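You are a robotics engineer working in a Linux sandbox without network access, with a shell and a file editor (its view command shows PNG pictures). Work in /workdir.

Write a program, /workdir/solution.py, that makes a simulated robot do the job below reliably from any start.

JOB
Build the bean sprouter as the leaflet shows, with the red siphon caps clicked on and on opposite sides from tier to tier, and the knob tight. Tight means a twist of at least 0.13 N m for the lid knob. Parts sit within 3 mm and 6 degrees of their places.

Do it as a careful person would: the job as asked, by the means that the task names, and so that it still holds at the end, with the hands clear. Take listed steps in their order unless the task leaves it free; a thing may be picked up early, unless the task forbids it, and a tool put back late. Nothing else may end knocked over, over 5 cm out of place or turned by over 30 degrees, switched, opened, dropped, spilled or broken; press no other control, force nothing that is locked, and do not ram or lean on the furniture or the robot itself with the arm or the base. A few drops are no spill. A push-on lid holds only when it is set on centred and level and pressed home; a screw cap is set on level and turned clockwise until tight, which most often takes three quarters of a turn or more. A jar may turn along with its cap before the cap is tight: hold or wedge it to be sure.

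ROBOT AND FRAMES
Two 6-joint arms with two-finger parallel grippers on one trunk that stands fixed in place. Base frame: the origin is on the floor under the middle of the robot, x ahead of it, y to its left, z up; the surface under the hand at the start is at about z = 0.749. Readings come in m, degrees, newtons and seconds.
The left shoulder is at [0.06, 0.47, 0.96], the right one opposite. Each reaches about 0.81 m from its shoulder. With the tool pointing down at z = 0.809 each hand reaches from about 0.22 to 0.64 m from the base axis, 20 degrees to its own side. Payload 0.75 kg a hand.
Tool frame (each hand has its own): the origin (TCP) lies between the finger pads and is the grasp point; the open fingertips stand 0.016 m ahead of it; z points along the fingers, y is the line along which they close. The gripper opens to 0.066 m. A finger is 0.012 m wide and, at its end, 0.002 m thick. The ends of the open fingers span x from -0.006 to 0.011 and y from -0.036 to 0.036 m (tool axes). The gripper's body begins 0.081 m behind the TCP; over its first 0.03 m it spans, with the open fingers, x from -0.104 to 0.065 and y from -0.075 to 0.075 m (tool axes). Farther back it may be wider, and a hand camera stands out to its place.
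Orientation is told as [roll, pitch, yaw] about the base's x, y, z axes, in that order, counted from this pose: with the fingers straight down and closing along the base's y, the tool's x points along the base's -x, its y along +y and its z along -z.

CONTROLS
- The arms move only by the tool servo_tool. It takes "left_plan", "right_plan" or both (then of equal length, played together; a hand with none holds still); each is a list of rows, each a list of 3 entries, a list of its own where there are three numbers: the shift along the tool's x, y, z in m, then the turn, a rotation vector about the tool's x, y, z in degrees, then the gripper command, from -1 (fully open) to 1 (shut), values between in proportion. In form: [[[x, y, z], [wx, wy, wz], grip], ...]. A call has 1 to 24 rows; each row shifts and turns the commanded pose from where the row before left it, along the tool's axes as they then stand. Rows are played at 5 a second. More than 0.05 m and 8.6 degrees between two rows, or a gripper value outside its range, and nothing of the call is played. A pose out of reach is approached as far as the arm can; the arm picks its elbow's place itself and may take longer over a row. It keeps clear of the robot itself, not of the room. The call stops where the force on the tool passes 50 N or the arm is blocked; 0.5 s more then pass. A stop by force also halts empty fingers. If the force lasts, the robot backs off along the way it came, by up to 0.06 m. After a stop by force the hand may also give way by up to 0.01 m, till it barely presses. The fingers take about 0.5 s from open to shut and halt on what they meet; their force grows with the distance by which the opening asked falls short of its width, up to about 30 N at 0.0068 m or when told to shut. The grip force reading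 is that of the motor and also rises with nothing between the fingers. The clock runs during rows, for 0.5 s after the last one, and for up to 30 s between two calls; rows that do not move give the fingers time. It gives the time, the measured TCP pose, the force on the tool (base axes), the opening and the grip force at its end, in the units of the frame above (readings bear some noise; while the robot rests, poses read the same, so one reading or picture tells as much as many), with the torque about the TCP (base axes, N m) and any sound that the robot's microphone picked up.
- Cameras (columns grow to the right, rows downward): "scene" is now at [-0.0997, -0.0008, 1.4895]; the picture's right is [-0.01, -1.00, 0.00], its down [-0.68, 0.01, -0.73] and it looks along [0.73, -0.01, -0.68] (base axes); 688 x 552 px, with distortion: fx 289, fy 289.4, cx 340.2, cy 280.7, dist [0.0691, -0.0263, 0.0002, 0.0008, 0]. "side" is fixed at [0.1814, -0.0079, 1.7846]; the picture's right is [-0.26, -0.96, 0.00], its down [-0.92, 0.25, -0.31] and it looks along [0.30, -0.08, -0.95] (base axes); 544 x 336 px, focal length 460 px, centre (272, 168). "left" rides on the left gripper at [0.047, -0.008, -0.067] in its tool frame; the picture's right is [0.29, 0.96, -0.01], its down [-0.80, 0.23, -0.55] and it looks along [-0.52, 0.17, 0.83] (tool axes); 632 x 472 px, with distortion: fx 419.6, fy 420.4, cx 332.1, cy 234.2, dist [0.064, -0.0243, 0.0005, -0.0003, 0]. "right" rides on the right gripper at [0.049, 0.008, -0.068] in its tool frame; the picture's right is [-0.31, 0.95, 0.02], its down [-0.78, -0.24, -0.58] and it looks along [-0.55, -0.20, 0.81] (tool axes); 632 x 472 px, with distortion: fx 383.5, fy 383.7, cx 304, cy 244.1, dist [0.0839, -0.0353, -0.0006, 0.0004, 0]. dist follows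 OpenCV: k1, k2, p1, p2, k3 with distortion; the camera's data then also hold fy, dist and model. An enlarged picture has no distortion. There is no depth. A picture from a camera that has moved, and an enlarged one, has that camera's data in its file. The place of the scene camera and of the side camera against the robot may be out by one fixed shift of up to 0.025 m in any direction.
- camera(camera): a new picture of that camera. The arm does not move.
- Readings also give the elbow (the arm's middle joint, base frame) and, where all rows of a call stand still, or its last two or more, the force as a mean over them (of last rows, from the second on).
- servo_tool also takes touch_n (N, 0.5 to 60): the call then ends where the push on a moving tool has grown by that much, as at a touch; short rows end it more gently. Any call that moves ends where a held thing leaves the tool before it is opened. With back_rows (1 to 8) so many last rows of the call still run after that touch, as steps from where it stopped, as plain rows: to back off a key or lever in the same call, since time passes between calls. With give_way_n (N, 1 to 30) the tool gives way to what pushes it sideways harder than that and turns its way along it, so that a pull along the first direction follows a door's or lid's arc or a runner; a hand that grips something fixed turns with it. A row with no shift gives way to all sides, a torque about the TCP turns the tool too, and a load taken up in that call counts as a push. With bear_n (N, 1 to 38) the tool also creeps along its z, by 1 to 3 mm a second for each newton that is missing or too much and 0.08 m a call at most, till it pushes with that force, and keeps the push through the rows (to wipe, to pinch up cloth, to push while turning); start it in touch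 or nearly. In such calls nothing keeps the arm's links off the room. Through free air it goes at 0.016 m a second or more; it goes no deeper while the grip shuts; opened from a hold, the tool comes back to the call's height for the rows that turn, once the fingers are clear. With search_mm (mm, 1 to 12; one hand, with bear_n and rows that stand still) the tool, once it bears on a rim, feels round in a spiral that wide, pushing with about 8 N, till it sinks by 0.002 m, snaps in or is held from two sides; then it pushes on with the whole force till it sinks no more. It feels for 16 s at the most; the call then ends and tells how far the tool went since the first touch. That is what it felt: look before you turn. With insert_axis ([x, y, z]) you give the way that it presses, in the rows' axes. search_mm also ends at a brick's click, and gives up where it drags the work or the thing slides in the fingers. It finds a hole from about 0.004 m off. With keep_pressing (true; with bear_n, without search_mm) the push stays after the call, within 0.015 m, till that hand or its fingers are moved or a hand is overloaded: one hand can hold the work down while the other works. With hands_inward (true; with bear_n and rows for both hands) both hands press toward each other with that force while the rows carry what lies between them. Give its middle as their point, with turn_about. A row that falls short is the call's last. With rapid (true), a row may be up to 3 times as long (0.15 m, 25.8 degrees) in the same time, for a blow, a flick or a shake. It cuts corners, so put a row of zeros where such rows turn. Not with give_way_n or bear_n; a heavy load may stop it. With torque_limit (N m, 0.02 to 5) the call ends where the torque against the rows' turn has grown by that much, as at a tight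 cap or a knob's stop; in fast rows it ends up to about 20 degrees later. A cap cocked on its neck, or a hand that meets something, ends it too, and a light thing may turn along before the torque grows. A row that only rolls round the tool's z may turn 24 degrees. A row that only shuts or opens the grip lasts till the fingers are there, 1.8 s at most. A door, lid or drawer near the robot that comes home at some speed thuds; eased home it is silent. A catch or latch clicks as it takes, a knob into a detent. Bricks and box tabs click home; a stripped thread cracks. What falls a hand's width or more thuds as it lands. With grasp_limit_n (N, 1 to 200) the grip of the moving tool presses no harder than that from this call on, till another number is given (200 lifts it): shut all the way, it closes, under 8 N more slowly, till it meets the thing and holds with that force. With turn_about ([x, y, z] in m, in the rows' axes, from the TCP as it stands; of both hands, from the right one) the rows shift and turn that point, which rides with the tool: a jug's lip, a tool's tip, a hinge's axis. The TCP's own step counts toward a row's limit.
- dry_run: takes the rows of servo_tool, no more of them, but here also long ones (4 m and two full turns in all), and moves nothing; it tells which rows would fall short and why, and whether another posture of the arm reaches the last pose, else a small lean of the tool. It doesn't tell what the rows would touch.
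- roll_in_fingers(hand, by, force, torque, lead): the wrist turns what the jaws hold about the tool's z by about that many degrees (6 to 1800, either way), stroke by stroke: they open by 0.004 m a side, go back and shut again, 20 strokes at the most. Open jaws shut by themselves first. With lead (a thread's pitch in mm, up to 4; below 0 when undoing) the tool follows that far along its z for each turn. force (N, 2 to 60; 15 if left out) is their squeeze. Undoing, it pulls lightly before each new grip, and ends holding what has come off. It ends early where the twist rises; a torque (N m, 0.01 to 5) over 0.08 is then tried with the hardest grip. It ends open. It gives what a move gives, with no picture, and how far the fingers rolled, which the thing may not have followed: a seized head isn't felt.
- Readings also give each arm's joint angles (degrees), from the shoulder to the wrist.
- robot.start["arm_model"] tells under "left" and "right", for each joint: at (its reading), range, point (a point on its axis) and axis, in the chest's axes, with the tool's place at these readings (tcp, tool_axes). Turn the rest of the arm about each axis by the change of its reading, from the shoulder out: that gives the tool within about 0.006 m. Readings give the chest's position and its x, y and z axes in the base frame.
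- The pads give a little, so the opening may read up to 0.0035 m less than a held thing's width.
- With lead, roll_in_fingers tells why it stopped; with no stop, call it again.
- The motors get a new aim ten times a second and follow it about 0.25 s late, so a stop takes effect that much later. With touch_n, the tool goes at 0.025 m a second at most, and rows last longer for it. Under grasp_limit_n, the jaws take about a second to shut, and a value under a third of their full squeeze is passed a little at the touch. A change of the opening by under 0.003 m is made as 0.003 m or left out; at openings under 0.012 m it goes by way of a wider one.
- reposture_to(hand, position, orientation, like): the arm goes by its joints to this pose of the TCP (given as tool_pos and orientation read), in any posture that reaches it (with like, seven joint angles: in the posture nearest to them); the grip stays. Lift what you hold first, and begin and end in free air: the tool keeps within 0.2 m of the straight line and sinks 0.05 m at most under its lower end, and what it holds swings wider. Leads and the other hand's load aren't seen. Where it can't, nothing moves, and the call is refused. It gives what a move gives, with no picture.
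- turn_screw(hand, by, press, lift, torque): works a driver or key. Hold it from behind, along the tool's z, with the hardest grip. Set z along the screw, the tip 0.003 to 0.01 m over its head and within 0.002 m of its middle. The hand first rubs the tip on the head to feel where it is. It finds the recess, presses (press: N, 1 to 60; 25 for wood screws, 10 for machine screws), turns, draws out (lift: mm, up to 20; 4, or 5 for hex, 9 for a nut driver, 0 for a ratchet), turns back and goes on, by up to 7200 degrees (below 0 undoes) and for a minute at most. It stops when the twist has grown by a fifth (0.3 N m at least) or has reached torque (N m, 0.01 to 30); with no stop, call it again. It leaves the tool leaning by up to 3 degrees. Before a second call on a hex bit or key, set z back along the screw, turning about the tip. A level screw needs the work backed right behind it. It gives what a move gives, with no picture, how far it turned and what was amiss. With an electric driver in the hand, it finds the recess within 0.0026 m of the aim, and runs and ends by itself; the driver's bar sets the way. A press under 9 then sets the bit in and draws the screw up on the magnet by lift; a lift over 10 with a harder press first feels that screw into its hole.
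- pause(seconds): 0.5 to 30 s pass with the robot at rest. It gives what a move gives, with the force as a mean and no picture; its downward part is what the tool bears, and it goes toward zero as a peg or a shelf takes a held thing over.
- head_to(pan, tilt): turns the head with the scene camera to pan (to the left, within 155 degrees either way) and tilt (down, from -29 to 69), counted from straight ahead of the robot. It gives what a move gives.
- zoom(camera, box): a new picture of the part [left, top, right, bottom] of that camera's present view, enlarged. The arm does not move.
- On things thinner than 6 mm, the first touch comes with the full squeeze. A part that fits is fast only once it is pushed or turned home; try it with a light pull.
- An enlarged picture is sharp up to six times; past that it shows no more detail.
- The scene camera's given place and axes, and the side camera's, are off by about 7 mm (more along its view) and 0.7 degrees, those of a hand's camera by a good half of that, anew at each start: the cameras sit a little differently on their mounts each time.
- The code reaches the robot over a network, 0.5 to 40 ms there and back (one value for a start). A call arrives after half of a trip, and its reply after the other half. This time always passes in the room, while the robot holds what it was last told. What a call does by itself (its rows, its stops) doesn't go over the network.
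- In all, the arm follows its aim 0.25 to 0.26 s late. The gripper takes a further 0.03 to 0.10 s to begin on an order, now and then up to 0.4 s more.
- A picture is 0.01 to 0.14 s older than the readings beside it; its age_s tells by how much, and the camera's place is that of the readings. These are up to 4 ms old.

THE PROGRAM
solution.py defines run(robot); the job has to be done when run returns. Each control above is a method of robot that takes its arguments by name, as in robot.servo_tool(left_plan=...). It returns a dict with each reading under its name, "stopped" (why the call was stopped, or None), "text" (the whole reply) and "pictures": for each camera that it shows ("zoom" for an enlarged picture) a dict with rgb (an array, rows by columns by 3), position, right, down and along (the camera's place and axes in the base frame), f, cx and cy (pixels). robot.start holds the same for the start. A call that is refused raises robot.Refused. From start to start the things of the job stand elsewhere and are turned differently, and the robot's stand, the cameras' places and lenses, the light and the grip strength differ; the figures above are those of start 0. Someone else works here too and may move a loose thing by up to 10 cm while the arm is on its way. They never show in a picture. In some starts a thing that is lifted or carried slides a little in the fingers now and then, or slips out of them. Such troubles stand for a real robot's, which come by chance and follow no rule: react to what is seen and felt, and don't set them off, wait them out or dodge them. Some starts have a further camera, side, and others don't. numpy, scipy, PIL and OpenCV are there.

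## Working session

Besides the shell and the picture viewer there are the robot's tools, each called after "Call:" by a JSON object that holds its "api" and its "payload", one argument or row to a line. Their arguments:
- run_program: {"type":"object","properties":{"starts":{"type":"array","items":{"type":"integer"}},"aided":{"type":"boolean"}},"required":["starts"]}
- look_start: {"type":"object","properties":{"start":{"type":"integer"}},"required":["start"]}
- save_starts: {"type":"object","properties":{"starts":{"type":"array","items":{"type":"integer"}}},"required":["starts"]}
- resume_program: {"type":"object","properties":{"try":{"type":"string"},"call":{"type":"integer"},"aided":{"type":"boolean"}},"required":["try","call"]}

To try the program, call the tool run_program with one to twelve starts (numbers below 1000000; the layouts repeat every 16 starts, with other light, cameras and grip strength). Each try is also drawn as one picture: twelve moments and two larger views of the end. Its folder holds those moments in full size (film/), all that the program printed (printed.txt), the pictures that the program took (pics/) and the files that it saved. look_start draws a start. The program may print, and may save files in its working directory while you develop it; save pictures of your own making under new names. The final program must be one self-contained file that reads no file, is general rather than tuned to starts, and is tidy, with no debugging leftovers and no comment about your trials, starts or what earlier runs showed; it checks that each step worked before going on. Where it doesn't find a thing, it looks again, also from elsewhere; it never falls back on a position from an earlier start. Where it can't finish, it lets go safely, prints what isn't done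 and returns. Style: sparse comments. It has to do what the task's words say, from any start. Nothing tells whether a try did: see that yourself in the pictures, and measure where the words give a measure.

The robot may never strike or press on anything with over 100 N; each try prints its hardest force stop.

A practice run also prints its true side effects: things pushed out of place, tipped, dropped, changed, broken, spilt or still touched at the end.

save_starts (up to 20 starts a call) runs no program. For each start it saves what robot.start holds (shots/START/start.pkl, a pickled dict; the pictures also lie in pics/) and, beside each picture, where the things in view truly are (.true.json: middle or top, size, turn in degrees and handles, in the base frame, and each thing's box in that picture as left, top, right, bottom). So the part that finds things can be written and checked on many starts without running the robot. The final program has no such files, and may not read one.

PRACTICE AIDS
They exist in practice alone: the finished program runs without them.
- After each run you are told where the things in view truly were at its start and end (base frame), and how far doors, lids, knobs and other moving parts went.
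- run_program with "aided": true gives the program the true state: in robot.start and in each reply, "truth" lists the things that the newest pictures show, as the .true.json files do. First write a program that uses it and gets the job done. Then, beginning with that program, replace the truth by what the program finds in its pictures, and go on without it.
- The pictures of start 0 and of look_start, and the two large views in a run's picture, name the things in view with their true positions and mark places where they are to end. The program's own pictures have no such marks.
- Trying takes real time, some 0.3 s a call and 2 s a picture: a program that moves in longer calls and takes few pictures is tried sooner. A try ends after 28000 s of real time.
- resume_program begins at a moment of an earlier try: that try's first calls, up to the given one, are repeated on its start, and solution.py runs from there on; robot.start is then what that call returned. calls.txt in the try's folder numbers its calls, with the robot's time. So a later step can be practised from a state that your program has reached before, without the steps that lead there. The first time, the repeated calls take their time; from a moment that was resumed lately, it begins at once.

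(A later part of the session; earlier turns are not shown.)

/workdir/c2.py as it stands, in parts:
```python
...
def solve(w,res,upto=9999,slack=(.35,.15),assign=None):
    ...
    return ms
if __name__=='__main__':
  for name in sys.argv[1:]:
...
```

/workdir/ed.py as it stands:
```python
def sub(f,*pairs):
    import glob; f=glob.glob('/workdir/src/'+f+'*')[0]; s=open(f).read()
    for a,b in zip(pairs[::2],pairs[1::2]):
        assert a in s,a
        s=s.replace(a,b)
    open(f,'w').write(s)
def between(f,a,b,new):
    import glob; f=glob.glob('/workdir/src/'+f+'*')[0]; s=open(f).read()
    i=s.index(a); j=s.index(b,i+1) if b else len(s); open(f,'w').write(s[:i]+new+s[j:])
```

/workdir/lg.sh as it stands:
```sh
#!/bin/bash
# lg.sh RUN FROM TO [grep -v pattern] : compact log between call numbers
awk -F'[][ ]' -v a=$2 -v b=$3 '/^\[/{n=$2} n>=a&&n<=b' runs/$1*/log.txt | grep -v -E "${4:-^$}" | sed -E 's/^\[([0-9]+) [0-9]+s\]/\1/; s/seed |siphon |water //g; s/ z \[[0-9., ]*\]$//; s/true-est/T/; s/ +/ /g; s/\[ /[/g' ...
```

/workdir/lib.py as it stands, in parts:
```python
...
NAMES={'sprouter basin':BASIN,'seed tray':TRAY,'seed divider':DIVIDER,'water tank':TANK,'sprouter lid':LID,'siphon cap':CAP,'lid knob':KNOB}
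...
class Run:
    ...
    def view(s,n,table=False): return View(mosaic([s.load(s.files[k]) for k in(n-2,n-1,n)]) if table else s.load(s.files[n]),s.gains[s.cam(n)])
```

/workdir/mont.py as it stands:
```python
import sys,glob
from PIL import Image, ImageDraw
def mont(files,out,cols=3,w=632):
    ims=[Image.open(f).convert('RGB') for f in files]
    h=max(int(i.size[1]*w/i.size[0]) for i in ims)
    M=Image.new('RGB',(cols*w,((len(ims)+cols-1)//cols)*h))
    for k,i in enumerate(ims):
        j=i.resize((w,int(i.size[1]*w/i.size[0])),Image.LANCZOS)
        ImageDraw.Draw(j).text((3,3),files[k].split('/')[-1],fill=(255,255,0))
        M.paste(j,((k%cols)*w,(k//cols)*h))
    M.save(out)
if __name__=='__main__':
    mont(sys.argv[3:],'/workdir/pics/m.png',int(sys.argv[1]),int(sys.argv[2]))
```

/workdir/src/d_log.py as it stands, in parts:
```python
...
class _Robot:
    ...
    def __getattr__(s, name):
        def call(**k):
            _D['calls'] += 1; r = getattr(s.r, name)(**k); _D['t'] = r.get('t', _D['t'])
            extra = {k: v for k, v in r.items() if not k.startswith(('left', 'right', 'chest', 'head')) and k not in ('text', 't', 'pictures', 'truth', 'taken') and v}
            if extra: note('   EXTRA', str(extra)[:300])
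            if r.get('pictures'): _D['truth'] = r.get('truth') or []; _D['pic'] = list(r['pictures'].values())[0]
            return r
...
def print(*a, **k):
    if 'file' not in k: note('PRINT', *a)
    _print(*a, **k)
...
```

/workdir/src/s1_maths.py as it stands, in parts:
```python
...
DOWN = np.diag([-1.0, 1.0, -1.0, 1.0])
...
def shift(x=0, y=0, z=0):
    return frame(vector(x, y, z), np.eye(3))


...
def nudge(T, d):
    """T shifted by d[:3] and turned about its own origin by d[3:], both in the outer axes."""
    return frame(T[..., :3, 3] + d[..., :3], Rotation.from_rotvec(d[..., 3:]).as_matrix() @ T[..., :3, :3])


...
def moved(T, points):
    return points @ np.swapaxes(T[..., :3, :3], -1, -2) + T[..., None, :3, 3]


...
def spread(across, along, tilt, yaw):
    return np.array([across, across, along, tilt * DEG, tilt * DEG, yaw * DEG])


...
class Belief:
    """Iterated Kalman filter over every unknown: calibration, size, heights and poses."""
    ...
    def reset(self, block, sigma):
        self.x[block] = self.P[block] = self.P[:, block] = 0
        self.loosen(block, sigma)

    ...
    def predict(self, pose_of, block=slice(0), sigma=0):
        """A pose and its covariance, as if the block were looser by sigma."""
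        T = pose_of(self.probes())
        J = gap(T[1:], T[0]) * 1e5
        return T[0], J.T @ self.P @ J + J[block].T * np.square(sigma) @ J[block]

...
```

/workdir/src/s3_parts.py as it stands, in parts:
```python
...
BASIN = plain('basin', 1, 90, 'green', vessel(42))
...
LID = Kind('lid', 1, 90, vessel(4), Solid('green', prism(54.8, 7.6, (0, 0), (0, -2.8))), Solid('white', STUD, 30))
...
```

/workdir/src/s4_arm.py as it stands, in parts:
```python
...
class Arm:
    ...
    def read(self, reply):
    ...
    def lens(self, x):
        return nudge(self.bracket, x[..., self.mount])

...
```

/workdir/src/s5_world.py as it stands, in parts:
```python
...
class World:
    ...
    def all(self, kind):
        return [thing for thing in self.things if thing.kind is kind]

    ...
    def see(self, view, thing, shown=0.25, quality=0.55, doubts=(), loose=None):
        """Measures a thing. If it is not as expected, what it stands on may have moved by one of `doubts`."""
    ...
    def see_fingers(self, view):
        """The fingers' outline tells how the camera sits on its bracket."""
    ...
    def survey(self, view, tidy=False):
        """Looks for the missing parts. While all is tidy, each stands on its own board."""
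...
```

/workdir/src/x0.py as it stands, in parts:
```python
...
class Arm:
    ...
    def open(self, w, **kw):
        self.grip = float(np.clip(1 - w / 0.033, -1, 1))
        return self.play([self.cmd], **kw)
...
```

```bash
cd /workdir && python3 - <<'E'
exec(open('ed.py').read())
sub('d_log',"('text', 't', 'pictures', 'truth', 'taken') and v}","('text', 't', 'pictures', 'truth', 'taken', 'stops so far') and not k.startswith('stopped ') and v}")
E
./lg.sh 017_start36 94 150 "stops so far"
```

```text
94 v94 scene tray q1.00 s0.79 z1.4 [0.48 -0.95 -0.06 -0.07 0.02 0.01] T [-8.8 2.2 6.4] yaw -0.1 tilt 0/0.1
94 AFTER tray [-0.25 -0.14 -0.05 -0.03 0.07 0.02] [9.88 1.43 0.41 -0.87]
94 FETCH divider [543.33 -344.73 790.66] size 1.0686 right cost 0.75 [0. 14.1 -0.82] lean 0.0 votes [0. 0. 0. 0.]
97 v97 right divider q0.95 s0.98 z1.6 [0.49 1.78 -0.42 0.18 -0.06 0.01] T [-12.3 3.7 7.2] yaw -0.2 tilt 0/0.1
100 lower (0.3,1.1,20.8|0.1|2N) (0.2,1.2,8.7|0.1|2N) (-0.2,1.3,-0.2|0.1|3N)
101 v101 right divider q0.96 s0.99 z1.1 [0.21 1.14 0.47 -0.1 -0.05 0.01] T [-11.6 3.8 7. ] yaw -0.2 tilt 0/0.1
105 settle (1.5,-0.6,22.9|0.2|0N) (-0.8,-1.2,20.3|0.6|-2N) (-1.5,-0.3,19.2|0.1|-3N) (-1.4,0.1,19.3|0.1|-1N)
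108 lower (1.2,0.9,16.0|0.8|1N) (0.0,0.2,8.9|0.2|1N) (-0.8,0.4,-0.1|0.5|2N)
111 v111 right divider held q0.90 s0.26 z0.6 [-0.03 0.47 -0.21 -0.44 0.06 -0.07] T [-10.9 3.2 6.1] yaw -0.1 tilt 0/0.1
111 width 2.0
113 v113 right tray q1.00 s0.35 z2.0 [2.25 -0.59 -0.32 -0.07 -0.22 0.06] T [-9.5 1.6 4.8] yaw -0.1 tilt 0/0.1
113 v113 right divider held q0.60 s0.26 z1.0 [0.07 -0.08 -0.52 0.11 0.2 -0.01] T [-10.5 1.3 3.4] yaw 0.3 tilt 1/0.6
113 v113 right divider held q0.62 s0.26 z0.8 [0.33 -0.14 -0.91 0.24 0.42 0.29] T [-10.5 1.3 3.4] yaw 0.3 tilt 1/0.6
113 v113 right divider held q0.54 s0.26 z0.4 [0.29 -0.76 -2.49 4.31 0.76 -0.12] T [-10.5 1.3 3.4] yaw 0.3 tilt 1/0.6
114 v114 scene tray q0.98 s0.78 z0.6 [-0.17 -0.02 0.07 -0.03 -0.03 0.05] T [-9.4 1.3 4.7] yaw -0.1 tilt 0/0.1
114 v114 scene divider held q0.45 s0.24 z0.7 [-0.16 -0.02 0.4 -0.01 0.13 -0.04] T [-10.4 1.2 3.4] yaw 0.1 tilt 1/0.7
114 v114 scene divider held q0.45 s0.24 z0.5 [-0.14 -0.02 0.47 -0.05 0.37 -0.09] T [-10.4 1.2 3.4] yaw 0.1 tilt 1/0.7
114 v114 scene divider held q0.48 s0.10 z1.6 [-0.33 -10.04 1.67 10.43 0.22 -1.88] T [-10.4 1.2 3.4] yaw 0.1 tilt 1/0.7
117 lower (-0.2,-0.5,18.2|0.7|1N) (-0.3,0.1,8.4|0.3|2N) (0.3,-0.0,0.1|0.2|2N)
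118 v118 right tray q0.97 s0.22 z0.9 [0.44 -0.19 -0.08 -0. -0.02 0.06] T [-9.2 1.3 4.3] yaw -0.1 tilt 0/0.1
118 v118 right divider held q0.63 s0.26 z0.7 [0.04 -0.11 -0.31 -0.02 0.17 -0.04] T [-9.4 0.3 4.2] yaw -0.2 tilt 0/0.2
118 v118 right divider held q0.63 s0.26 z0.4 [0.16 -0.13 -0.44 0. 0.28 0.1 ] T [-9.4 0.3 4.2] yaw -0.2 tilt 0/0.2
118 v118 right divider held q0.65 s0.26 z0.2 [0.22 -0.12 -0.35 -0. 0.31 0.17] T [-9.4 0.3 4.2] yaw -0.2 tilt 0/0.2
119 v119 scene tray q0.99 s0.58 z0.5 [-0.18 0.02 -0.04 -0.01 0.01 0.01] T [-9.3 1.2 4.7] yaw -0.2 tilt 0/0.1
119 v119 scene divider held q0.52 s0.24 z1.1 [-0.35 0.04 0.18 -0.04 0.07 -0.01] T [-10.4 0.2 3.4] yaw -0.2 tilt 0/0.2
119 v119 scene divider held q0.50 s0.24 z0.8 [-0.19 0.26 0.83 -0.42 0.37 0.06] T [-10.4 0.2 3.4] yaw -0.2 tilt 0/0.2
119 v119 scene divider held q0.49 s0.23 z0.3 [-0.27 0.51 1.65 -0.96 0.32 -0.11] T [-10.4 0.2 3.4] yaw -0.2 tilt 0/0.2
121 lower (0.3,-0.4,1.2|0.1|2N) (0.2,0.0,-0.4|0.1|2N)
138 lower (0.1,-0.4,42.2|0.1|3N) (0.5,-0.2,39.2|0.1|2N) (-0.1,0.5,36.7|0.2|2N) (-0.2,0.6,34.7|0.2|1N) (-0.3,0.4,32.5|0.2|2N) (-0.1,0.2,29.6|0.2|2N) (-0.1,-0.4,27.0|0.2|3N) (0.0,-1.6,23.8|0.3|1N) (0.6,-0.9,21.7|0.2|4N) (1.0,-0.2,19.5|0.2|2N) (0.7,-0.5,17.4|0.1|2N) (0.8,-0.6,15.6|0.1|2N) (0.4,-1.0,13.1|0.1|3N) (0.2,-1.0,8.8|0.2|2N
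138 PLACED divider [1.11 -0.13 -0.01 0.04 -0.23 0. ] slip [0.39 0.11 0.63 0.21 -0.43 -0.15]
142 v142 right tray q0.98 s0.39 z0.6 [0.43 -0.37 0.01 0.01 -0.01 -0.16] T [-9.2 1.3 4.8] yaw -0.1 tilt 0/0.1
142 v142 right divider q0.77 s0.98 z0.9 [-0.39 0.16 -1.5 -0.02 0.23 -0.2 ] T [-8.6 0.7 4.8] yaw -0.0 tilt 0/0.1
142 v142 right divider q0.76 s0.97 z0.6 [-0.44 0.33 -2.4 -0.29 0.2 -0.18] T [-8.6 0.7 4.8] yaw -0.0 tilt 0/0.1
142 v142 right divider q0.76 s0.95 z0.5 [-0.52 2.5 -3.97 -1.83 0.07 -0.12] T [-8.6 0.7 4.8] yaw -0.0 tilt 0/0.1
143 v143 scene tray q0.99 s0.74 z0.3 [0.09 -0.04 -0.02 -0.01 0. -0.03] T [-9.5 1. 4.8] yaw -0.0 tilt 0/0.1
143 v143 scene divider q0.71 s0.67 z1.7 [-0.61 0.14 -1.75 -0.01 0.08 0.09] T [-8.2 1. 5.8] yaw 0.2 tilt 0/0.2
143 v143 scene divider q0.73 s0.62 z2.4 [0.1 -1.78 3.42 1.69 4.96 -0.09] T [-8.2 1. 5.8] yaw 0.2 tilt 0/0.2
143 v143 scene divider q0.91 s0.56 z1.6 [0.11 -8.99 3.47 6.78 7.86 -0.24] T [-8.2 1. 5.8] yaw 0.2 tilt 0/0.2
143 AFTER divider [0.56 -5.98 7.64 5.72 8.3 -0.44] 
143 PRINT Setback: the divider does not sit in its place
147 SURVEY v147 found 0 [] missing []
147 FETCH divider [359.46 -83.72 820.13] size 1.0685 right cost 1.09 [0. 14.1 -0.82] lean 0.0 votes [0. 0. 0. 0.]
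149 v149 right divider q0.45 s1.00 z1.4 [0.85 -4.21 -3.61 -0.21 -0.08 -0.28] T [-2.5 3.5 7.3] yaw 0.1 tilt 0/26.4
149 v149 right divider q0.47 s1.00 z2.0 [0.81 -3.17 -6.53 -0.45 -0.13 -0.38] T [-2.5 3.5 7.3] yaw 0.1 tilt 0/26.4
149 PRINT Setback: the divider is not where it was
```

```bash
cd /workdir && ./lg.sh 017_start38 93 160 "EXTRA ..stops so far"; ls runs/017_start38/ | head -60 | tr '\n' ' '
```

```text
93 v93 scene tray q1.00 s0.85 z0.9 [-0.22 0.07 0.7 -0.04 0.07 -0.02] T [-7.2 -0.2 4. ] yaw -0.3 tilt 0/0.1
93 AFTER tray [0.04 -0.22 0.51 -0.11 -0.14 -0.15] [14.98 1.99 0.53 0.06]
93 FETCH divider [565.99 -260.65 797.61] size 1.0141 right cost 0.65 [0. 13.22 -0.17] lean 0.0 votes [0. 0. 0. 0.]
96 v96 right divider q0.98 s1.00 z1.2 [-0.56 1.14 0.68 -0.02 -0.06 -0.04] T [-12. 1.6 4.6] yaw 0.1 tilt 0/0.1
100 lower (0.0,0.3,20.3|0.4|2N) (0.4,1.2,8.8|0.4|2N) (-0.5,0.1,1.2|0.2|2N) (-0.8,0.0,-1.7|0.4|2N)
101 v101 right divider q0.99 s0.69 z0.7 [-0.06 0.25 -0.06 -0.08 -0.14 0.06] T [-11.4 1.5 3.9] yaw 0.2 tilt 0/0.1
105 lower (0.3,1.2,16.9|0.2|1N) (-0.2,0.4,9.9|0.0|2N) (0.4,-0.8,2.3|0.2|3N) (0.3,-1.0,0.3|0.3|1N)
108 v108 right divider held q0.90 s0.26 z1.0 [-0.32 -0.21 0.19 -0.64 -0.2 0.05] T [-10.7 0.3 4. ] yaw -1.0 tilt 0/0.4
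108 width 1.8
110 v110 right tray q0.91 s0.53 z2.5 [0.06 -3.32 0.25 -0.06 0.02 -0.02] T [-7.2 0. 3. ] yaw -0.3 tilt 0/0.2
110 v110 right divider held q0.00 s0.26 z0.2 [0. -0.07 -0.04 0.06 0.02 0.04] T [-8.9 -0.6 2.7] yaw -0.3 tilt 1/0.3
110 v110 right divider held q0.00 s0.26 z0.7 [-0.06 -0.94 0.34 -1.48 0.04 -0.35] T [-8.9 -0.6 2.7] yaw -0.3 tilt 1/0.3
110 v110 right divider held q0.80 s0.26 z4.0 [-0.24 9.06 27.78 -6.08 -0.62 2.59] T [-8.9 -0.6 2.7] yaw -0.3 tilt 1/0.3
111 v111 scene tray q0.99 s0.73 z0.5 [-0.06 0.19 -0. 0.01 0.03 -0.01] T [-7.9 -0.4 3.1] yaw -0.3 tilt 0/0.2
111 v111 scene divider held q0.00 s0.16 z1.0 [-0.88 0.13 -2.16 -0.04 0.31 0.02] T [-0.8 -0.4 -25.6] yaw -3.1 tilt 1/6.6
111 v111 scene divider held q0.00 s0.10 z1.8 [0.58 -3.17 2.17 3.44 0.34 -0.08] T [-0.8 -0.4 -25.6] yaw -3.1 tilt 1/6.6
117 lower (-3.6,-0.1,44.7|2.4|-1N) (-1.6,0.1,35.8|0.4|0N) (0.4,0.5,26.4|0.2|2N) (-0.4,0.9,18.4|0.2|3N) (-0.9,1.0,8.6|0.6|2N) (-0.6,1.1,0.1|0.2|2N)
119 settle (-0.7,1.1,41.0|0.3|6N) (-0.8,0.9,40.8|0.1|2N)
120 v120 right tray q0.26 s0.32 z2.8 [1.23 -0.87 -0.33 -0.04 -0.06 -0.26] T [-3.5 0.6 2.8] yaw -3.3 tilt 0/0.1
120 v120 right tray q0.66 s0.28 z2.5 [1.21 -4.25 0.44 0.08 -0.04 -2.58] T [-3.5 0.6 2.8] yaw -3.3 tilt 0/0.1
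120 v120 right tray q0.68 s0.28 z1.0 [1.21 -4.25 0.47 0.06 -0.02 -2.61] T [-3.5 0.6 2.8] yaw -3.3 tilt 0/0.1
120 v120 right divider held q0.00 s0.26 z1.4 [0.26 -0.11 0.75 0.64 1.83 0.17] T [-2.7 -1.2 -25.7] yaw -2.3 tilt 6/0.2
120 v120 right divider held q0.35 s0.24 z1.8 [-0.31 -2.23 -0.65 -2.8 0.7 -1.06] T [-2.7 -1.2 -25.7] yaw -2.3 tilt 6/0.2
120 v120 right divider held q0.71 s0.23 z3.0 [0.18 -1.25 20.77 -3.03 -5.08 -0.1 ] T [-2.7 -1.2 -25.7] yaw -2.3 tilt 6/0.2
121 v121 scene tray q0.96 s0.64 z1.6 [-0.98 0. -0.06 -0.01 -0.02 0. ] T [-7.6 -1.7 2.7] yaw -0.8 tilt 0/0.1
121 v121 scene divider held q0.00 s0.04 z0.0 [-0.07 0. -0.07 -0. -0.07 0.01] T [-5.4 -2.9 -45.6] yaw -2.3 tilt 6/6.2
127 lower (1.2,1.4,22.9|2.5|2N) (0.9,1.6,22.5|1.3|4N) (1.0,1.5,22.2|0.8|6N) (0.9,1.7,21.4|0.8|8N) (-0.1,1.1,16.6|0.2|5N) (-0.4,0.4,14.6|0.3|12N)
134 lower (-0.5,0.4,57.5|0.2|10N) (-0.4,0.4,57.3|0.2|12N) (-0.1,0.0,54.2|0.2|12N) (-0.1,-0.5,51.5|0.2|14N) (-0.1,-0.5,51.5|0.2|16N) (-0.1,-0.5,51.5|0.2|19N) (-0.0,-0.4,51.5|0.2|24N)
136 lower (0.1,-0.4,4.1|0.1|31N) (0.2,-0.3,4.1|0.2|36N)
137 v137 right tray q0.00 s0.21 z0.8 [-0.25 0.25 0.09 0.02 0.03 -0.13] T [-6.4 -5.8 3.7] yaw -1.7 tilt 0/0.1
137 v137 right tray q0.64 s0.23 z2.7 [-6.36 -1.26 0.05 0.04 0.01 -1.34] T [-6.4 -5.8 3.7] yaw -1.7 tilt 0/0.1
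137 v137 right tray q0.64 s0.23 z0.6 [-5.56 -1.33 -0.05 0.01 0. -1.44] T [-6.4 -5.8 3.7] yaw -1.7 tilt 0/0.1
137 v137 right divider held q0.50 s0.21 z2.2 [2.41 -0.28 2.51 0.21 3.65 -0.61] T [-8.2 -5.4 -41.9] yaw -1.7 tilt 3/0.2
137 v137 right divider held q0.68 s0.22 z2.6 [0.75 -0.26 5.53 0.31 0.7 -1.45] T [-8.2 -5.4 -41.9] yaw -1.7 tilt 3/0.2
137 v137 right divider held q0.77 s0.21 z1.8 [0.8 -0.27 5.91 0.25 -4.33 -1.72] T [-8.2 -5.4 -41.9] yaw -1.7 tilt 3/0.2
138 v138 scene tray q0.85 s0.60 z2.2 [1.4 0.32 -0.01 -0.01 0.03 -0.05] T [-7.4 1.3 3.6] yaw -0.4 tilt 0/0.1
151 lower (-0.5,4.7,13.7|1.0|21N) (-0.4,4.6,13.8|1.1|27N) (-0.4,4.6,13.7|1.2|32N) (-0.4,4.6,13.8|1.2|32N) (-0.3,4.6,13.8|1.2|32N) (-0.3,4.6,13.8|1.2|33N) (-0.1,4.5,13.0|1.4|37N) (-0.4,4.2,7.9|1.0|33N) (-0.4,4.1,7.9|0.9|34N) (-0.4,4.0,7.9|0.9|35N) (-0.3,3.9,7.9|0.9|37N) (-0.3,3.9,7.9|0.9|38N) (-0.2,3.8,7.7|0.9|48N)
155 settle (-0.3,3.7,44.6|0.9|40N) (-0.3,3.1,44.4|0.7|37N) (-0.3,2.9,44.4|0.6|38N) (-0.4,2.6,44.4|0.5|35N)
157 EXTRA {'stopped': 'stopped in row 1 (right hand): the force on the tool passed its limit at 50 N (the readings are from after the stop); the commanded pose is now the measured one', 'stops so far': '1, the hardest at 50 N', 'stopped in row 1 (right hand)': 'the force on the tool passed its limit at 50 N (
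157 lower (-0.5,2.3,50.4|0.5|38N) (-1.0,2.4,50.1|0.6|2N)
157 PLACED divider [-0.98 1.95 44.08 0.52 0.05 0.24] slip [9.16 -0.77 -50.87 -6.78 -9.24 -1.28]
157 PRINT Setback: the right arm was stopped: stopped in row 1 (right hand): the force on the tool passed its limit at 50 N (the readings are from after the stop); the commanded pose is now the measured one
calls.txt film film.png log.txt matches.pkl pics printed.txt solution.py v0007.jpg v0009.jpg v0011.jpg v0013.jpg v0015.jpg v0017.jpg v0020.jpg v0022.jpg v0024.jpg v0026.jpg v0029.jpg v0034.jpg v0040.jpg v0055.jpg v0056.jpg v0059.jpg v0063.jpg v0073.jpg v0075.jpg v0076.jpg v0080.jpg v0081.jpg v0092.jpg v0093.jpg v0096.jpg v0101.jpg v0108.jpg v0110.jpg v0111.jpg v0120.jpg v0121.jpg v0137.jpg v0138.jpg v0162.jpg v0164.jpg v0165.jpg v0168.jpg v0169.jpg v0182.jpg v0183.jpg v0199.jpg v0200.jpg v0219.jpg v0220.jpg v0225.jpg v0227.jpg v0228.jpg v0231.jpg v0232.jpg v0251.jpg v0252.jpg v0263.jpg 
```

```bash
cd /workdir && python3 mont.py 3 632 runs/017_start38/v0108.jpg runs/017_start38/v0110.jpg runs/017_start38/v0111.jpg runs/017_start36/v0118.jpg runs/017_start36/v0142.jpg runs/017_start36/v0143.jpg
```

```text
(no output)
```

View /workdir/pics/m.png

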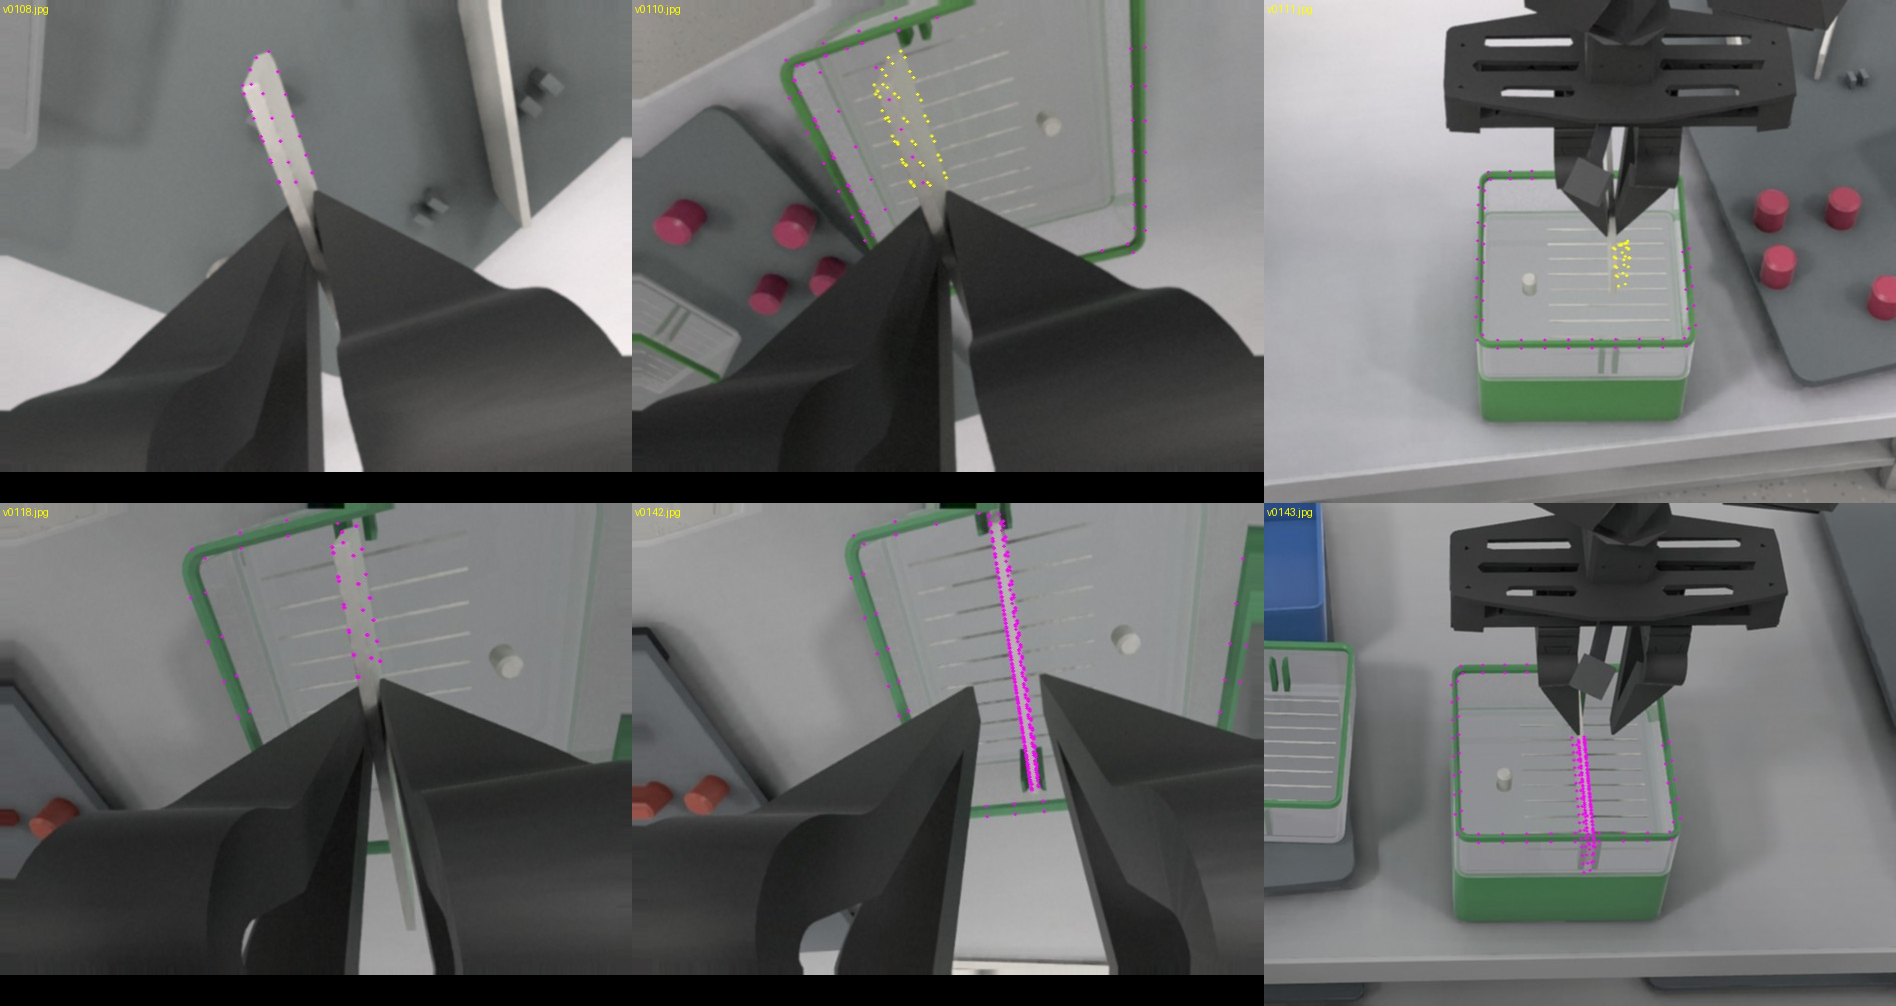

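```bash
cd /workdir && W=260 ./lg.sh 017_start37 26 110 "EXTRA ..stops so far"; sed -n '99,104p' runs/017_start37/calls.txt | cut -c1-200
```

```text
26 v26 right basin q1.00 s0.62 z3.3 [3.69 -5.55 -1.77 -0.36 -0.34 -0.13] T [-7.7 15.1 5.7] yaw -0.2 tilt 0/0.0
26 v26 right tray q1.00 s0.30 z2.0 [2.12 -0.66 -1.85 -0.1 -0.03 -0.18] T [-7.7 13. 0.1] yaw -0.3 tilt 0/0.0
26 FETCH basin [532.38 -130.85 794.47] size 1.0694 right cost 0.06 [-57.43 -3. -5.11] lean 0.0 votes [0. 0. 0. 0.]
28 v28 right basin q1.00 s0.33 z2.9 [4.49 -0.41 -0.52 0. -0.18 -0.04] T [-9.4 14.8 3.2] yaw -0.1 tilt 0/0.0
31 lower (-0.5,-2.1,19.8|0.2|2N) (0.1,-1.0,8.7|0.2|2N) (-0.6,-0.4,-0.2|0.1|2N)
32 v32 right basin q1.00 s0.26 z0.3 [-0.22 0.07 -0. 0. -0.01 -0.01] T [-10.8 14. 6.9] yaw -0.0 tilt 0/0.0
36 lower (-0.8,0.6,15.5|0.2|2N) (-0.1,1.5,9.2|0.2|1N) (-0.2,1.0,2.5|0.2|2N) (0.6,0.1,0.5|0.2|1N)
39 v39 right basin held q1.00 s0.08 z0.2 [0.07 -0.07 -0.18 -0.04 0.1 -0.09] T [-11.4 13.9 4.8] yaw -0.1 tilt 2/0.7
39 width 2.5
43 lower (0.3,-0.7,22.8|0.4|-1N) (0.1,0.1,11.8|0.2|0N) (-1.9,-0.8,-1.6|0.5|-1N)
48 lower (-0.3,0.2,29.2|0.1|-0N) (0.3,0.2,26.4|0.1|-0N) (0.7,0.3,24.7|0.3|0N) (1.4,0.3,23.4|0.3|3N) (1.7,0.7,23.3|0.5|12N)
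52 v52 right basin q1.00 s0.33 z0.7 [1.05 -1.38 0.17 -0.03 -0.03 -0.09] T [-10. 7. 5.5] yaw 0.0 tilt 0/0.0
53 v53 scene basin q0.90 s0.90 z5.7 [-6.18 3.55 0.68 -0.04 0.02 -0.1 ] T [-11. 6.2 5.4] yaw 0.1 tilt 0/0.0
53 AFTER basin [-2.28 -5.31 -1.03 0.08 -1.44 -0.08] 
53 PRINT Setback: the basin does not sit in its place
57 SURVEY v57 found 0 [] missing []
57 FETCH basin [351.69 -85.82 789.88] size 1.0717 right cost 0.0 [57.55 -3. -5.15] lean 0.0 votes [0. 0. 0. 0.]
59 v59 right basin q0.83 s0.47 z3.6 [3.23 -4.02 -1.61 -0.63 -0.51 0.17] T [-8.4 12.8 7.8] yaw 0.0 tilt 0/1.6
62 lower (-1.5,-1.6,18.8|0.3|3N) (-0.7,-0.8,6.9|0.3|1N) (0.3,-0.3,-1.1|0.2|1N)
63 v63 right basin q0.96 s0.25 z1.8 [1.5 0.04 -0.02 -0. 0.02 -0.04] T [-10. 11.2 10.4] yaw 0.1 tilt 0/2.0
64 settle (1.0,-0.4,22.6|0.3|1N)
68 lower (0.3,-0.6,17.7|0.2|1N) (1.3,0.2,11.2|0.3|2N) (-0.0,-0.3,3.5|0.1|2N) (-0.7,-0.8,-0.5|0.1|1N)
71 v71 right basin held q1.00 s0.10 z0.4 [-0. -0.01 -0.43 0. -0.38 0.01] T [-10.3 9.9 9.4] yaw 0.3 tilt 0/1.7
71 width 2.5
75 lower (1.3,0.4,20.2|0.4|-0N) (0.5,-0.0,9.1|0.2|0N) (0.3,0.3,-1.0|0.4|0N)
81 lower (1.8,0.1,30.2|0.4|0N) (-0.8,-1.2,25.4|0.2|-0N) (-0.6,-1.0,24.7|0.2|4N) (-0.1,-0.3,24.4|0.4|3N) (-0.9,-0.1,22.7|0.4|7N) (-0.9,-0.1,22.6|0.4|8N)
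85 v85 right basin q0.97 s0.38 z1.0 [0.8 0.64 -0.75 -0.05 -0.13 -0.41] T [-12. 9. 8.5] yaw 0.0 tilt 0/0.0
86 v86 scene basin q0.99 s0.84 z4.3 [-2.95 3.56 0.16 -0.02 0.03 0.15] T [-11.2 8.7 8.9] yaw 0.4 tilt 0/0.0
86 AFTER basin [-3.69 -2.5 -1.13 -0.24 -0.93 -0.22] 
86 PRINT Setback: the basin does not sit in its place
90 SURVEY v90 found 0 [] missing []
90 FETCH basin [350.01 -82.84 787.18] size 1.0724 right cost 0.0 [57.59 -3. -5.16] lean 0.0 votes [0. 0. 0. 0.]
92 v92 right basin q0.93 s0.43 z2.9 [2.96 -1.59 0.56 -0.25 -0.37 0.03] T [-8.5 11.9 10.6] yaw 0.2 tilt 0/1.2
95 lower (-0.3,-1.5,15.3|0.5|1N) (0.3,0.2,4.5|0.2|2N) (0.3,0.5,0.1|0.1|2N)
96 v96 right basin q0.97 s0.30 z0.5 [0.42 0.06 -0.06 0.01 -0.01 -0.04] T [-8.8 10.5 10.7] yaw 0.3 tilt 0/1.3
100 lower (0.1,-0.0,16.9|0.1|2N) (-0.0,-0.1,10.9|0.1|2N) (-0.3,-0.2,3.9|0.1|2N) (-0.3,-0.1,0.1|0.2|2N)
102 EXTRA {'stopped': 'stopped in row 8 (right hand): the held thing left the tool; the commanded pose is now the measured one', 'stopped in row 8 (right hand)': 'the held thing left the tool; the commanded pose is now the measured one'}
102 PRINT Setback: the right arm was stopped: stopped in row 8 (right hand): the held thing left the tool; the commanded pose is now the measured one
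107 SURVEY v107 found 1 [('basin', array([348., -80., 786.]))] missing []
107 FETCH basin [348.01 -80.49 786.06] size 1.0725 right cost 0.0 [57.59 -3. -5.16] lean 0.0 votes [0. 0. 0. 0.]
109 v109 right basin q0.95 s0.44 z2.7 [2.72 -0.53 0.28 -0.56 -0.82 0.3 ] T [-8.8 11.9 11.7] yaw 0.5 tilt 0/2.1
99 131.9 s servo_tool
100 132.6 s servo_tool
101 133.6 s servo_tool
102 136.2 s servo_tool
103 136.9 s servo_tool
104 141.2 s servo_tool
```

```bash
cd /workdir && grep -n "left the tool" runs/017_start37/log.txt | cut -c1-120; W=260 ./lg.sh 017_start37 135 181 "EXTRA ..stops so far"
```

```text
71:[102 136s]    EXTRA {'stopped': 'stopped in row 8 (right hand): the held thing left the tool; the commanded pose is n
72:[102 136s] PRINT Setback: the right arm was stopped: stopped in row 8 (right hand): the held thing left the tool; the
466:[522 542s]    EXTRA {'stopped': 'stopped in row 7 (left hand): the held thing left the tool; the commanded pose is n
467:[522 542s] PRINT Setback: the left arm was stopped: stopped in row 7 (left hand): the held thing left the tool; the 
135 v135 scene basin q0.96 s0.84 z2.4 [-1.3 2.09 0.08 -0.01 0.02 0.03] T [-9.6 9.6 10.7] yaw 0.3 tilt 0/0.0
135 AFTER basin [-1.01 0.39 -0.01 -0.01 -0.01 -0.29] 
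135 FETCH tray [523.59 121.64 804.26] size 1.0729 left cost 0.68 [-57.61 1.3 -4.87] lean 8.0 votes [17. 3.54 6.42 -1.04]
138 v138 left tray q1.00 s0.30 z1.4 [-2.05 0.01 -0. 0.03 0.15 -0.03] T [-8.6 10.3 7.3] yaw 0.2 tilt 0/0.1
141 lower (1.3,0.7,15.9|0.4|2N) (0.8,0.8,6.4|0.3|2N) (0.5,0.2,0.1|0.3|2N)
142 v142 left tray q1.00 s0.15 z0.5 [-0.41 0.22 -0.12 -0. 0.01 -0.12] T [-8. 10.3 6.6] yaw 0.2 tilt 0/0.1
146 lower (0.7,-0.8,17.9|0.1|1N) (-0.2,-0.1,11.5|0.1|1N) (-0.6,0.4,3.6|0.2|1N) (-0.8,0.8,-2.3|0.3|1N)
149 v149 left tray held q1.00 s0.06 z0.2 [0.04 0.09 -0.25 -0. 0.11 0.01] T [-8.4 10.8 5.3] yaw 0.2 tilt 2/0.8
149 width 2.1
151 v151 left basin q0.54 s0.35 z1.6 [-0.07 1.67 -0.86 0.18 -0.04 0.07] T [-7.9 10.5 10.2] yaw 0.3 tilt 0/0.0
151 v151 left basin q0.58 s0.33 z0.9 [-0.12 2.35 -0.23 0.06 0.01 0.15] T [-7.9 10.5 10.2] yaw 0.3 tilt 0/0.0
151 v151 left basin q0.49 s0.37 z2.2 [21.88 2.61 0.05 0.02 -0.02 -0.1 ] T [-7.9 10.5 10.2] yaw 0.3 tilt 0/0.0
151 v151 left tray held q1.00 s0.06 z0.9 [-0.03 0.09 -1. -0.51 0.53 0.04] T [-1.2 10.8 3.4] yaw 0.3 tilt 1/0.2
152 v152 scene basin q0.75 s0.83 z0.5 [-0.01 0.17 0.11 -0.01 0. -0.1 ] T [-7.7 10.2 10.1] yaw 0.2 tilt 0/0.0
152 v152 scene basin q0.75 s0.83 z0.2 [-0.01 0.18 0.1 -0.01 0. -0.15] T [-7.7 10.2 10.1] yaw 0.2 tilt 0/0.0
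152 v152 scene basin q0.75 s0.83 z0.2 [-0.01 0.2 0.14 -0.01 0.01 -0.15] T [-7.7 10.2 10.1] yaw 0.2 tilt 0/0.0
152 v152 scene tray held q0.94 s0.56 z2.6 [-0.76 3.26 -0.83 -0.75 0.15 0.16] T [-1. 10.6 3.4] yaw 0.3 tilt 1/0.7
155 lower (1.0,2.6,10.0|1.3|-2N) (0.6,-0.6,3.8|0.2|-1N) (-0.3,0.6,-0.3|0.2|-0N)
156 v156 left basin q0.56 s0.16 z0.6 [-0.29 -0.1 -0.12 -0.01 -0. 0.06] T [-7.5 10. 10.2] yaw 0.3 tilt 0/0.0
156 v156 left basin q0.60 s0.15 z0.8 [-0.38 -1.94 0.11 -0. 0.01 -0.31] T [-7.5 10. 10.2] yaw 0.3 tilt 0/0.0
156 v156 left basin q0.63 s0.19 z1.4 [14.32 -1.98 0.06 0. 0. -0.01] T [-7.5 10. 10.2] yaw 0.3 tilt 0/0.0
156 v156 left tray held q0.89 s0.06 z0.5 [-0.03 0.15 0.01 0.34 -0.02 0.04] T [-4. 10.2 5.6] yaw 0.3 tilt 0/0.2
157 v157 scene basin q0.88 s0.65 z0.9 [0.27 -0.03 -0.21 -0.01 -0. 0.01] T [-7.5 10.1 10.5] yaw 0.3 tilt 0/0.0
157 v157 scene tray held q0.99 s0.56 z1.4 [-0.03 0.89 -0.03 -0.37 -0.14 -0.01] T [-4.1 10.1 5.7] yaw 0.3 tilt 0/0.3
160 lower (-0.3,0.1,4.2|0.4|1N) (0.8,-1.8,2.8|0.6|0N) (0.7,-0.8,0.2|0.5|7N)
162 settle (-0.5,0.6,9.1|0.2|-1N) (-0.1,-0.6,9.2|0.2|-1N)
163 lower (-0.3,-0.6,13.4|0.2|9N)
165 lower 
166 settle (-0.8,0.8,11.2|0.2|-3N)
167 v167 left basin q0.00 s0.15 z0.0 [-0. 0. -0. 0. 0. -0.] T [-7.4 11.8 10.9] yaw 0.2 tilt 0/0.0
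167 v167 left basin q0.00 s0.15 z0.0 [-0. 0. -0. 0. 0. -0.] T [-7.4 11.8 10.9] yaw 0.2 tilt 0/0.0
167 v167 left basin q0.59 s0.17 z1.4 [13.48 0.24 0.03 0. -0. 0.98] T [-7.4 11.8 10.9] yaw 0.2 tilt 0/0.0
167 v167 left tray held q0.00 s0.06 z1.1 [0.03 0.26 -0.32 0.41 0.04 0.22] T [-4.6 9.9 6. ] yaw 0.1 tilt 3/0.2
167 v167 left tray held q1.00 s0.06 z0.8 [-0.11 0.75 -0.08 2.13 -0.07 0.21] T [-4.6 9.9 6. ] yaw 0.1 tilt 3/0.2
168 v168 scene basin q0.86 s0.65 z2.5 [1. 0.5 0.07 -0. -0. 0.02] T [-7.4 11.8 10.9] yaw 0.2 tilt 0/0.0
168 v168 scene tray held q0.90 s0.56 z1.1 [0.05 -0.42 -0.52 1.2 -0.23 -0.54] T [-5.6 9.9 5.7] yaw -0.2 tilt 3/1.8
172 lower (2.9,-1.8,6.9|1.5|-1N) (0.9,-0.9,4.3|0.5|-2N) (0.4,0.4,1.6|0.3|0N) (-0.0,0.1,-2.2|0.1|4N)
175 lower (-0.0,0.1,12.6|0.1|3N) (0.4,-0.3,12.5|0.3|2N) (0.7,-0.2,12.4|0.3|12N)
175 PLACED tray [0.45 -0.14 6.6 -0.17 -0.19 -0.22] slip [-2.69 0.31 1.24 -0.83 -2.05 0.03]
179 v179 left tray q0.77 s0.30 z4.7 [-0.12 4.14 2.84 1.25 -0.41 -0.16] T [-3.9 9.8 13. ] yaw 0.2 tilt 3/0.0
179 v179 left tray q0.95 s0.28 z1.9 [-0.04 1.48 4.47 2.92 -0.97 -0.51] T [-3.9 9.8 13. ] yaw 0.2 tilt 3/0.0
180 v180 scene tray q0.98 s0.81 z1.0 [0.32 -0.27 0.59 0.3 0.27 0.13] T [-6.8 10. 8.5] yaw 0.8 tilt 3/3.3
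180 AFTER tray [-0.23 -0.94 4.65 -3.54 0.26 -0.35] [22.8 4.13 5.55 0.4 ]
180 PRINT Setback: the tray does not sit in its place
```

```bash
cd /workdir && cat > c3.py <<'E'
exec(open('lib.py').read())
def errs(w,r):
    E=[]
    for th in w.things:
        K=th.kind; c=moved(th.pose(),np.array([[0,0,5.5 if K is LID else -K.height/2]])*w.size)[0]
        t=min((t for t in r.truth if NAMES[t['name']] is K),key=lambda t:norm(1e3*np.array(t['centre'])-c))
        E.append(1e3*np.array(t['centre'])-c)
    E=np.array(E); return E[norm(E,axis=1)<40]
def replay(name,batch=False,verbose=True):
    r=Run(name); w=World(r)
    if batch:
        Belief.commit0=getattr(Belief,'commit0',Belief.commit)
    n0=sorted(r.files)[3]; v=r.view(n0,True); v.arm=None; v.pose=lambda x,v=v:nudge(v.stated,x[...,w.head])
    for a in w.arms: a.q=a.solve(shift(270,520*a.side,1050)@DOWN)[0]
    w.survey(v,True)
    def rep(tag):
        E=errs(w,r); T,S=w.belief.predict(w.all(BASIN)[0].pose)
        if verbose: print(tag,'mean',E.mean(0),'sd',E.std(0),'sig',np.sqrt(np.diag(S))[:3],'size %.4f'%w.size,'head',w.belief.x[w.head]/spread(1,1,1,1),'lev',w.belief.x[1:4])
    rep('survey')
    views={}
    for n,kind,held,M0,S0,pose,qual,block,arm,qs,clear in r.M:
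        if arm and n<27: views.setdefault(n,(arm,qs,[]))[2].append(block)
    for n,(arm,qs,blocks) in views.items():
        for a,q in zip(w.arms,qs): a.q=q
        a=w.arms[arm=='right']; v=r.view(n); v.arm=a; v.pose=lambda x,a=a,q=a.q:a.pose(x,q)@a.lens(x)
        if not batch: w.belief.reset(a.drift,spread(.6,.6,.15,.15))
        if n in(9,17,20,26): w.see_fingers(v)
        for b in blocks:
            th=[t for t in w.things if t.block.start==b][0]; w.see(v,th,.4 if th.kind.big else .8,.8)
        rep(f'{n} {arm[0]}')
    return w,r
if __name__=='__main__':
    for name in sys.argv[1:]:
        for batch in (0,1):
            w,r=replay(name,batch); print('true size',np.mean([t['size'][0] for t in r.truth if NAMES[t['name']].big])/.11)
E
time python3 c3.py 017_start37; python3 c2.py 017_start37
```

```text
survey mean [-11.62  17.46  -3.28] sd [4.18 9.78 1.46] sig [1.72 1.24 6.67] size 1.0696 head [ 7.65 -7.94 -1.9   0.61  0.28 -0.05] lev [749.83 771.82 770.39]
9 l mean [-11.38  16.93   2.48] sd [4.28 9.8  1.37] sig [1.57 1.21 5.46] size 1.0733 head [ 5.37 -6.51 -5.41  0.59  0.27 -0.06] lev [744.23 765.88 764.63]
11 l mean [-10.9   15.99   4.09] sd [4.15 9.75 1.58] sig [1.51 1.18 5.17] size 1.0729 head [ 5.14 -3.75 -6.66  0.54  0.29 -0.16] lev [742.83 764.49 762.83]
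13 l mean [-10.74  15.13   3.61] sd [3.43 9.75 1.  ] sig [1.49 1.16 5.16] size 1.0751 head [ 4.27 -1.34 -5.48  0.52  0.27 -0.28] lev [742.85 764.32 763.81]
15 l mean [-10.73  14.8    3.71] sd [3.22 9.83 1.04] sig [1.49 1.15 5.13] size 1.0781 head [ 2.87 -0.   -3.76  0.54  0.26 -0.35] lev [742.71 764.19 763.65]
17 l mean [-10.72  14.79   3.81] sd [3.23 9.83 1.03] sig [1.49 1.15 5.13] size 1.0781 head [ 2.83 -0.01 -3.85  0.54  0.26 -0.34] lev [742.6  764.07 763.55]
20 r mean [-10.14  14.72   5.2 ] sd [2.9  9.78 1.03] sig [1.47 1.14 4.61] size 1.0779 head [ 2.56  0.93 -5.45  0.53  0.25 -0.43] lev [741.21 762.69 762.18]
22 r mean [-9.09 13.95  9.64] sd [2.07 9.65 1.12] sig [1.46 1.12 4.41] size 1.0774 head [  2.49   3.81 -10.28   0.55   0.24  -0.67] lev [736.77 758.35 757.67]
24 r mean [-8.5 15.8  5.5] sd [1.23 2.12 1.14] sig [1.43 1.09 3.83] size 1.0717 head [  4.78   5.65 -10.04   0.55   0.21  -0.86] lev [741.   762.63 761.86]
26 r mean [-8.73 14.98  1.56] sd [0.91 1.49 1.07] sig [1.24 1.07 3.57] size 1.0694 head [ 6.32  5.87 -7.81  0.57  0.2  -0.88] lev [744.08 766.48 766.09]
true size 1.0636363636363637
survey mean [-11.62  17.46  -3.28] sd [4.18 9.78 1.46] sig [1.72 1.24 6.67] size 1.0696 head [ 7.65 -7.94 -1.9   0.61  0.28 -0.05] lev [749.83 771.82 770.39]
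9 l mean [-11.37  16.93   2.54] sd [4.29 9.8  1.37] sig [1.57 1.21 5.45] size 1.0733 head [ 5.35 -6.51 -5.44  0.59  0.27 -0.06] lev [744.17 765.82 764.57]
11 l mean [-10.93  15.59   6.6 ] sd [3.67 9.66 1.67] sig [1.48 1.17 5.02] size 1.0715 head [ 6.33 -1.39 -9.79  0.51  0.3  -0.32] lev [740.53 762.1  760.23]
13 l mean [-10.95  13.9    7.73] sd [1.86 9.52 1.  ] sig [1.45 1.15 4.95] size 1.0737 head [  6.44   5.35 -10.52   0.47   0.25  -0.76] lev [738.84 760.23 759.69]
15 l mean [-10.61  13.52   9.69] sd [2.2  9.75 1.03] sig [1.45 1.12 4.8 ] size 1.0785 head [ 3.3   5.38 -9.45  0.49  0.25 -0.68] lev [736.84 758.19 757.66]
17 l mean [-10.57  13.47  10.02] sd [2.2  9.75 1.02] sig [1.45 1.12 4.79] size 1.0785 head [ 3.25  5.4  -9.82  0.49  0.25 -0.68] lev [736.51 757.85 757.34]
20 r mean [-10.04  13.43   9.95] sd [2.03 9.72 1.  ] sig [1.43 1.11 4.37] size 1.0782 head [ 3.04  5.85 -9.99  0.49  0.25 -0.72] lev [736.56 757.9  757.43]
22 r mean [-7.99 12.39 15.64] sd [1.5  9.55 1.15] sig [1.39 1.07 4.13] size 1.0771 head [  2.31   8.96 -16.5    0.53   0.23  -0.99] lev [730.87 752.39 751.65]
24 r mean [-6.66 12.64  5.14] sd [1.25 1.89 1.35] sig [1.33 1.01 3.51] size 1.0683 head [  4.8   12.83 -12.22   0.52   0.14  -1.25] lev [741.6  763.31 762.05]
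26 r mean [-6.79 12.08  2.77] sd [1.24 1.38 1.16] sig [1.1  1.   3.19] size 1.0667 head [  5.72  12.45 -11.46   0.53   0.12  -1.22] lev [742.89 765.47 764.81]
true size 1.0636363636363637
017_start37 size 1.0658 head [ 1.37 18.7  -8.86  0.55  0.29 -0.78]
  left 13 rms chi 0.9 max 1.3 off [ 0.11 -0.51  0.35 -0.58 -0.78 -2.1 ] sag [ 0.    0.25  1.01 -2.03  0.99  0.  ] mount [-0.11 -1.83  0.39  0.01 -0.02 -0.02]
  right 20 rms chi 1.71 max 3.4 off [ 1.78  2.34 -1.46 -5.1   0.17 -1.92] sag [ 0.   -3.02  3.15  9.71 -3.41  0.  ] mount [ 1.53  0.62 -4.2   0.07  0.11 -0.03]
  None 14 rms chi 1.55 max 3.1
  thing dev rms [0.34 0.25 0.09]
  free 27 mean err [ 0.1  -4.65 -1.29] sd [2.68 1.52 2.64] sigma [1.45 1.52 3.77] size 1.0671
  free 9999 mean err [-1.06 -4.34 -1.41] sd [2.72 1.53 2.65] sigma [0.99 1.14 2.5 ] size 1.0671
real	0m19.092s
user	0m18.620s
sys	0m0.445s
```

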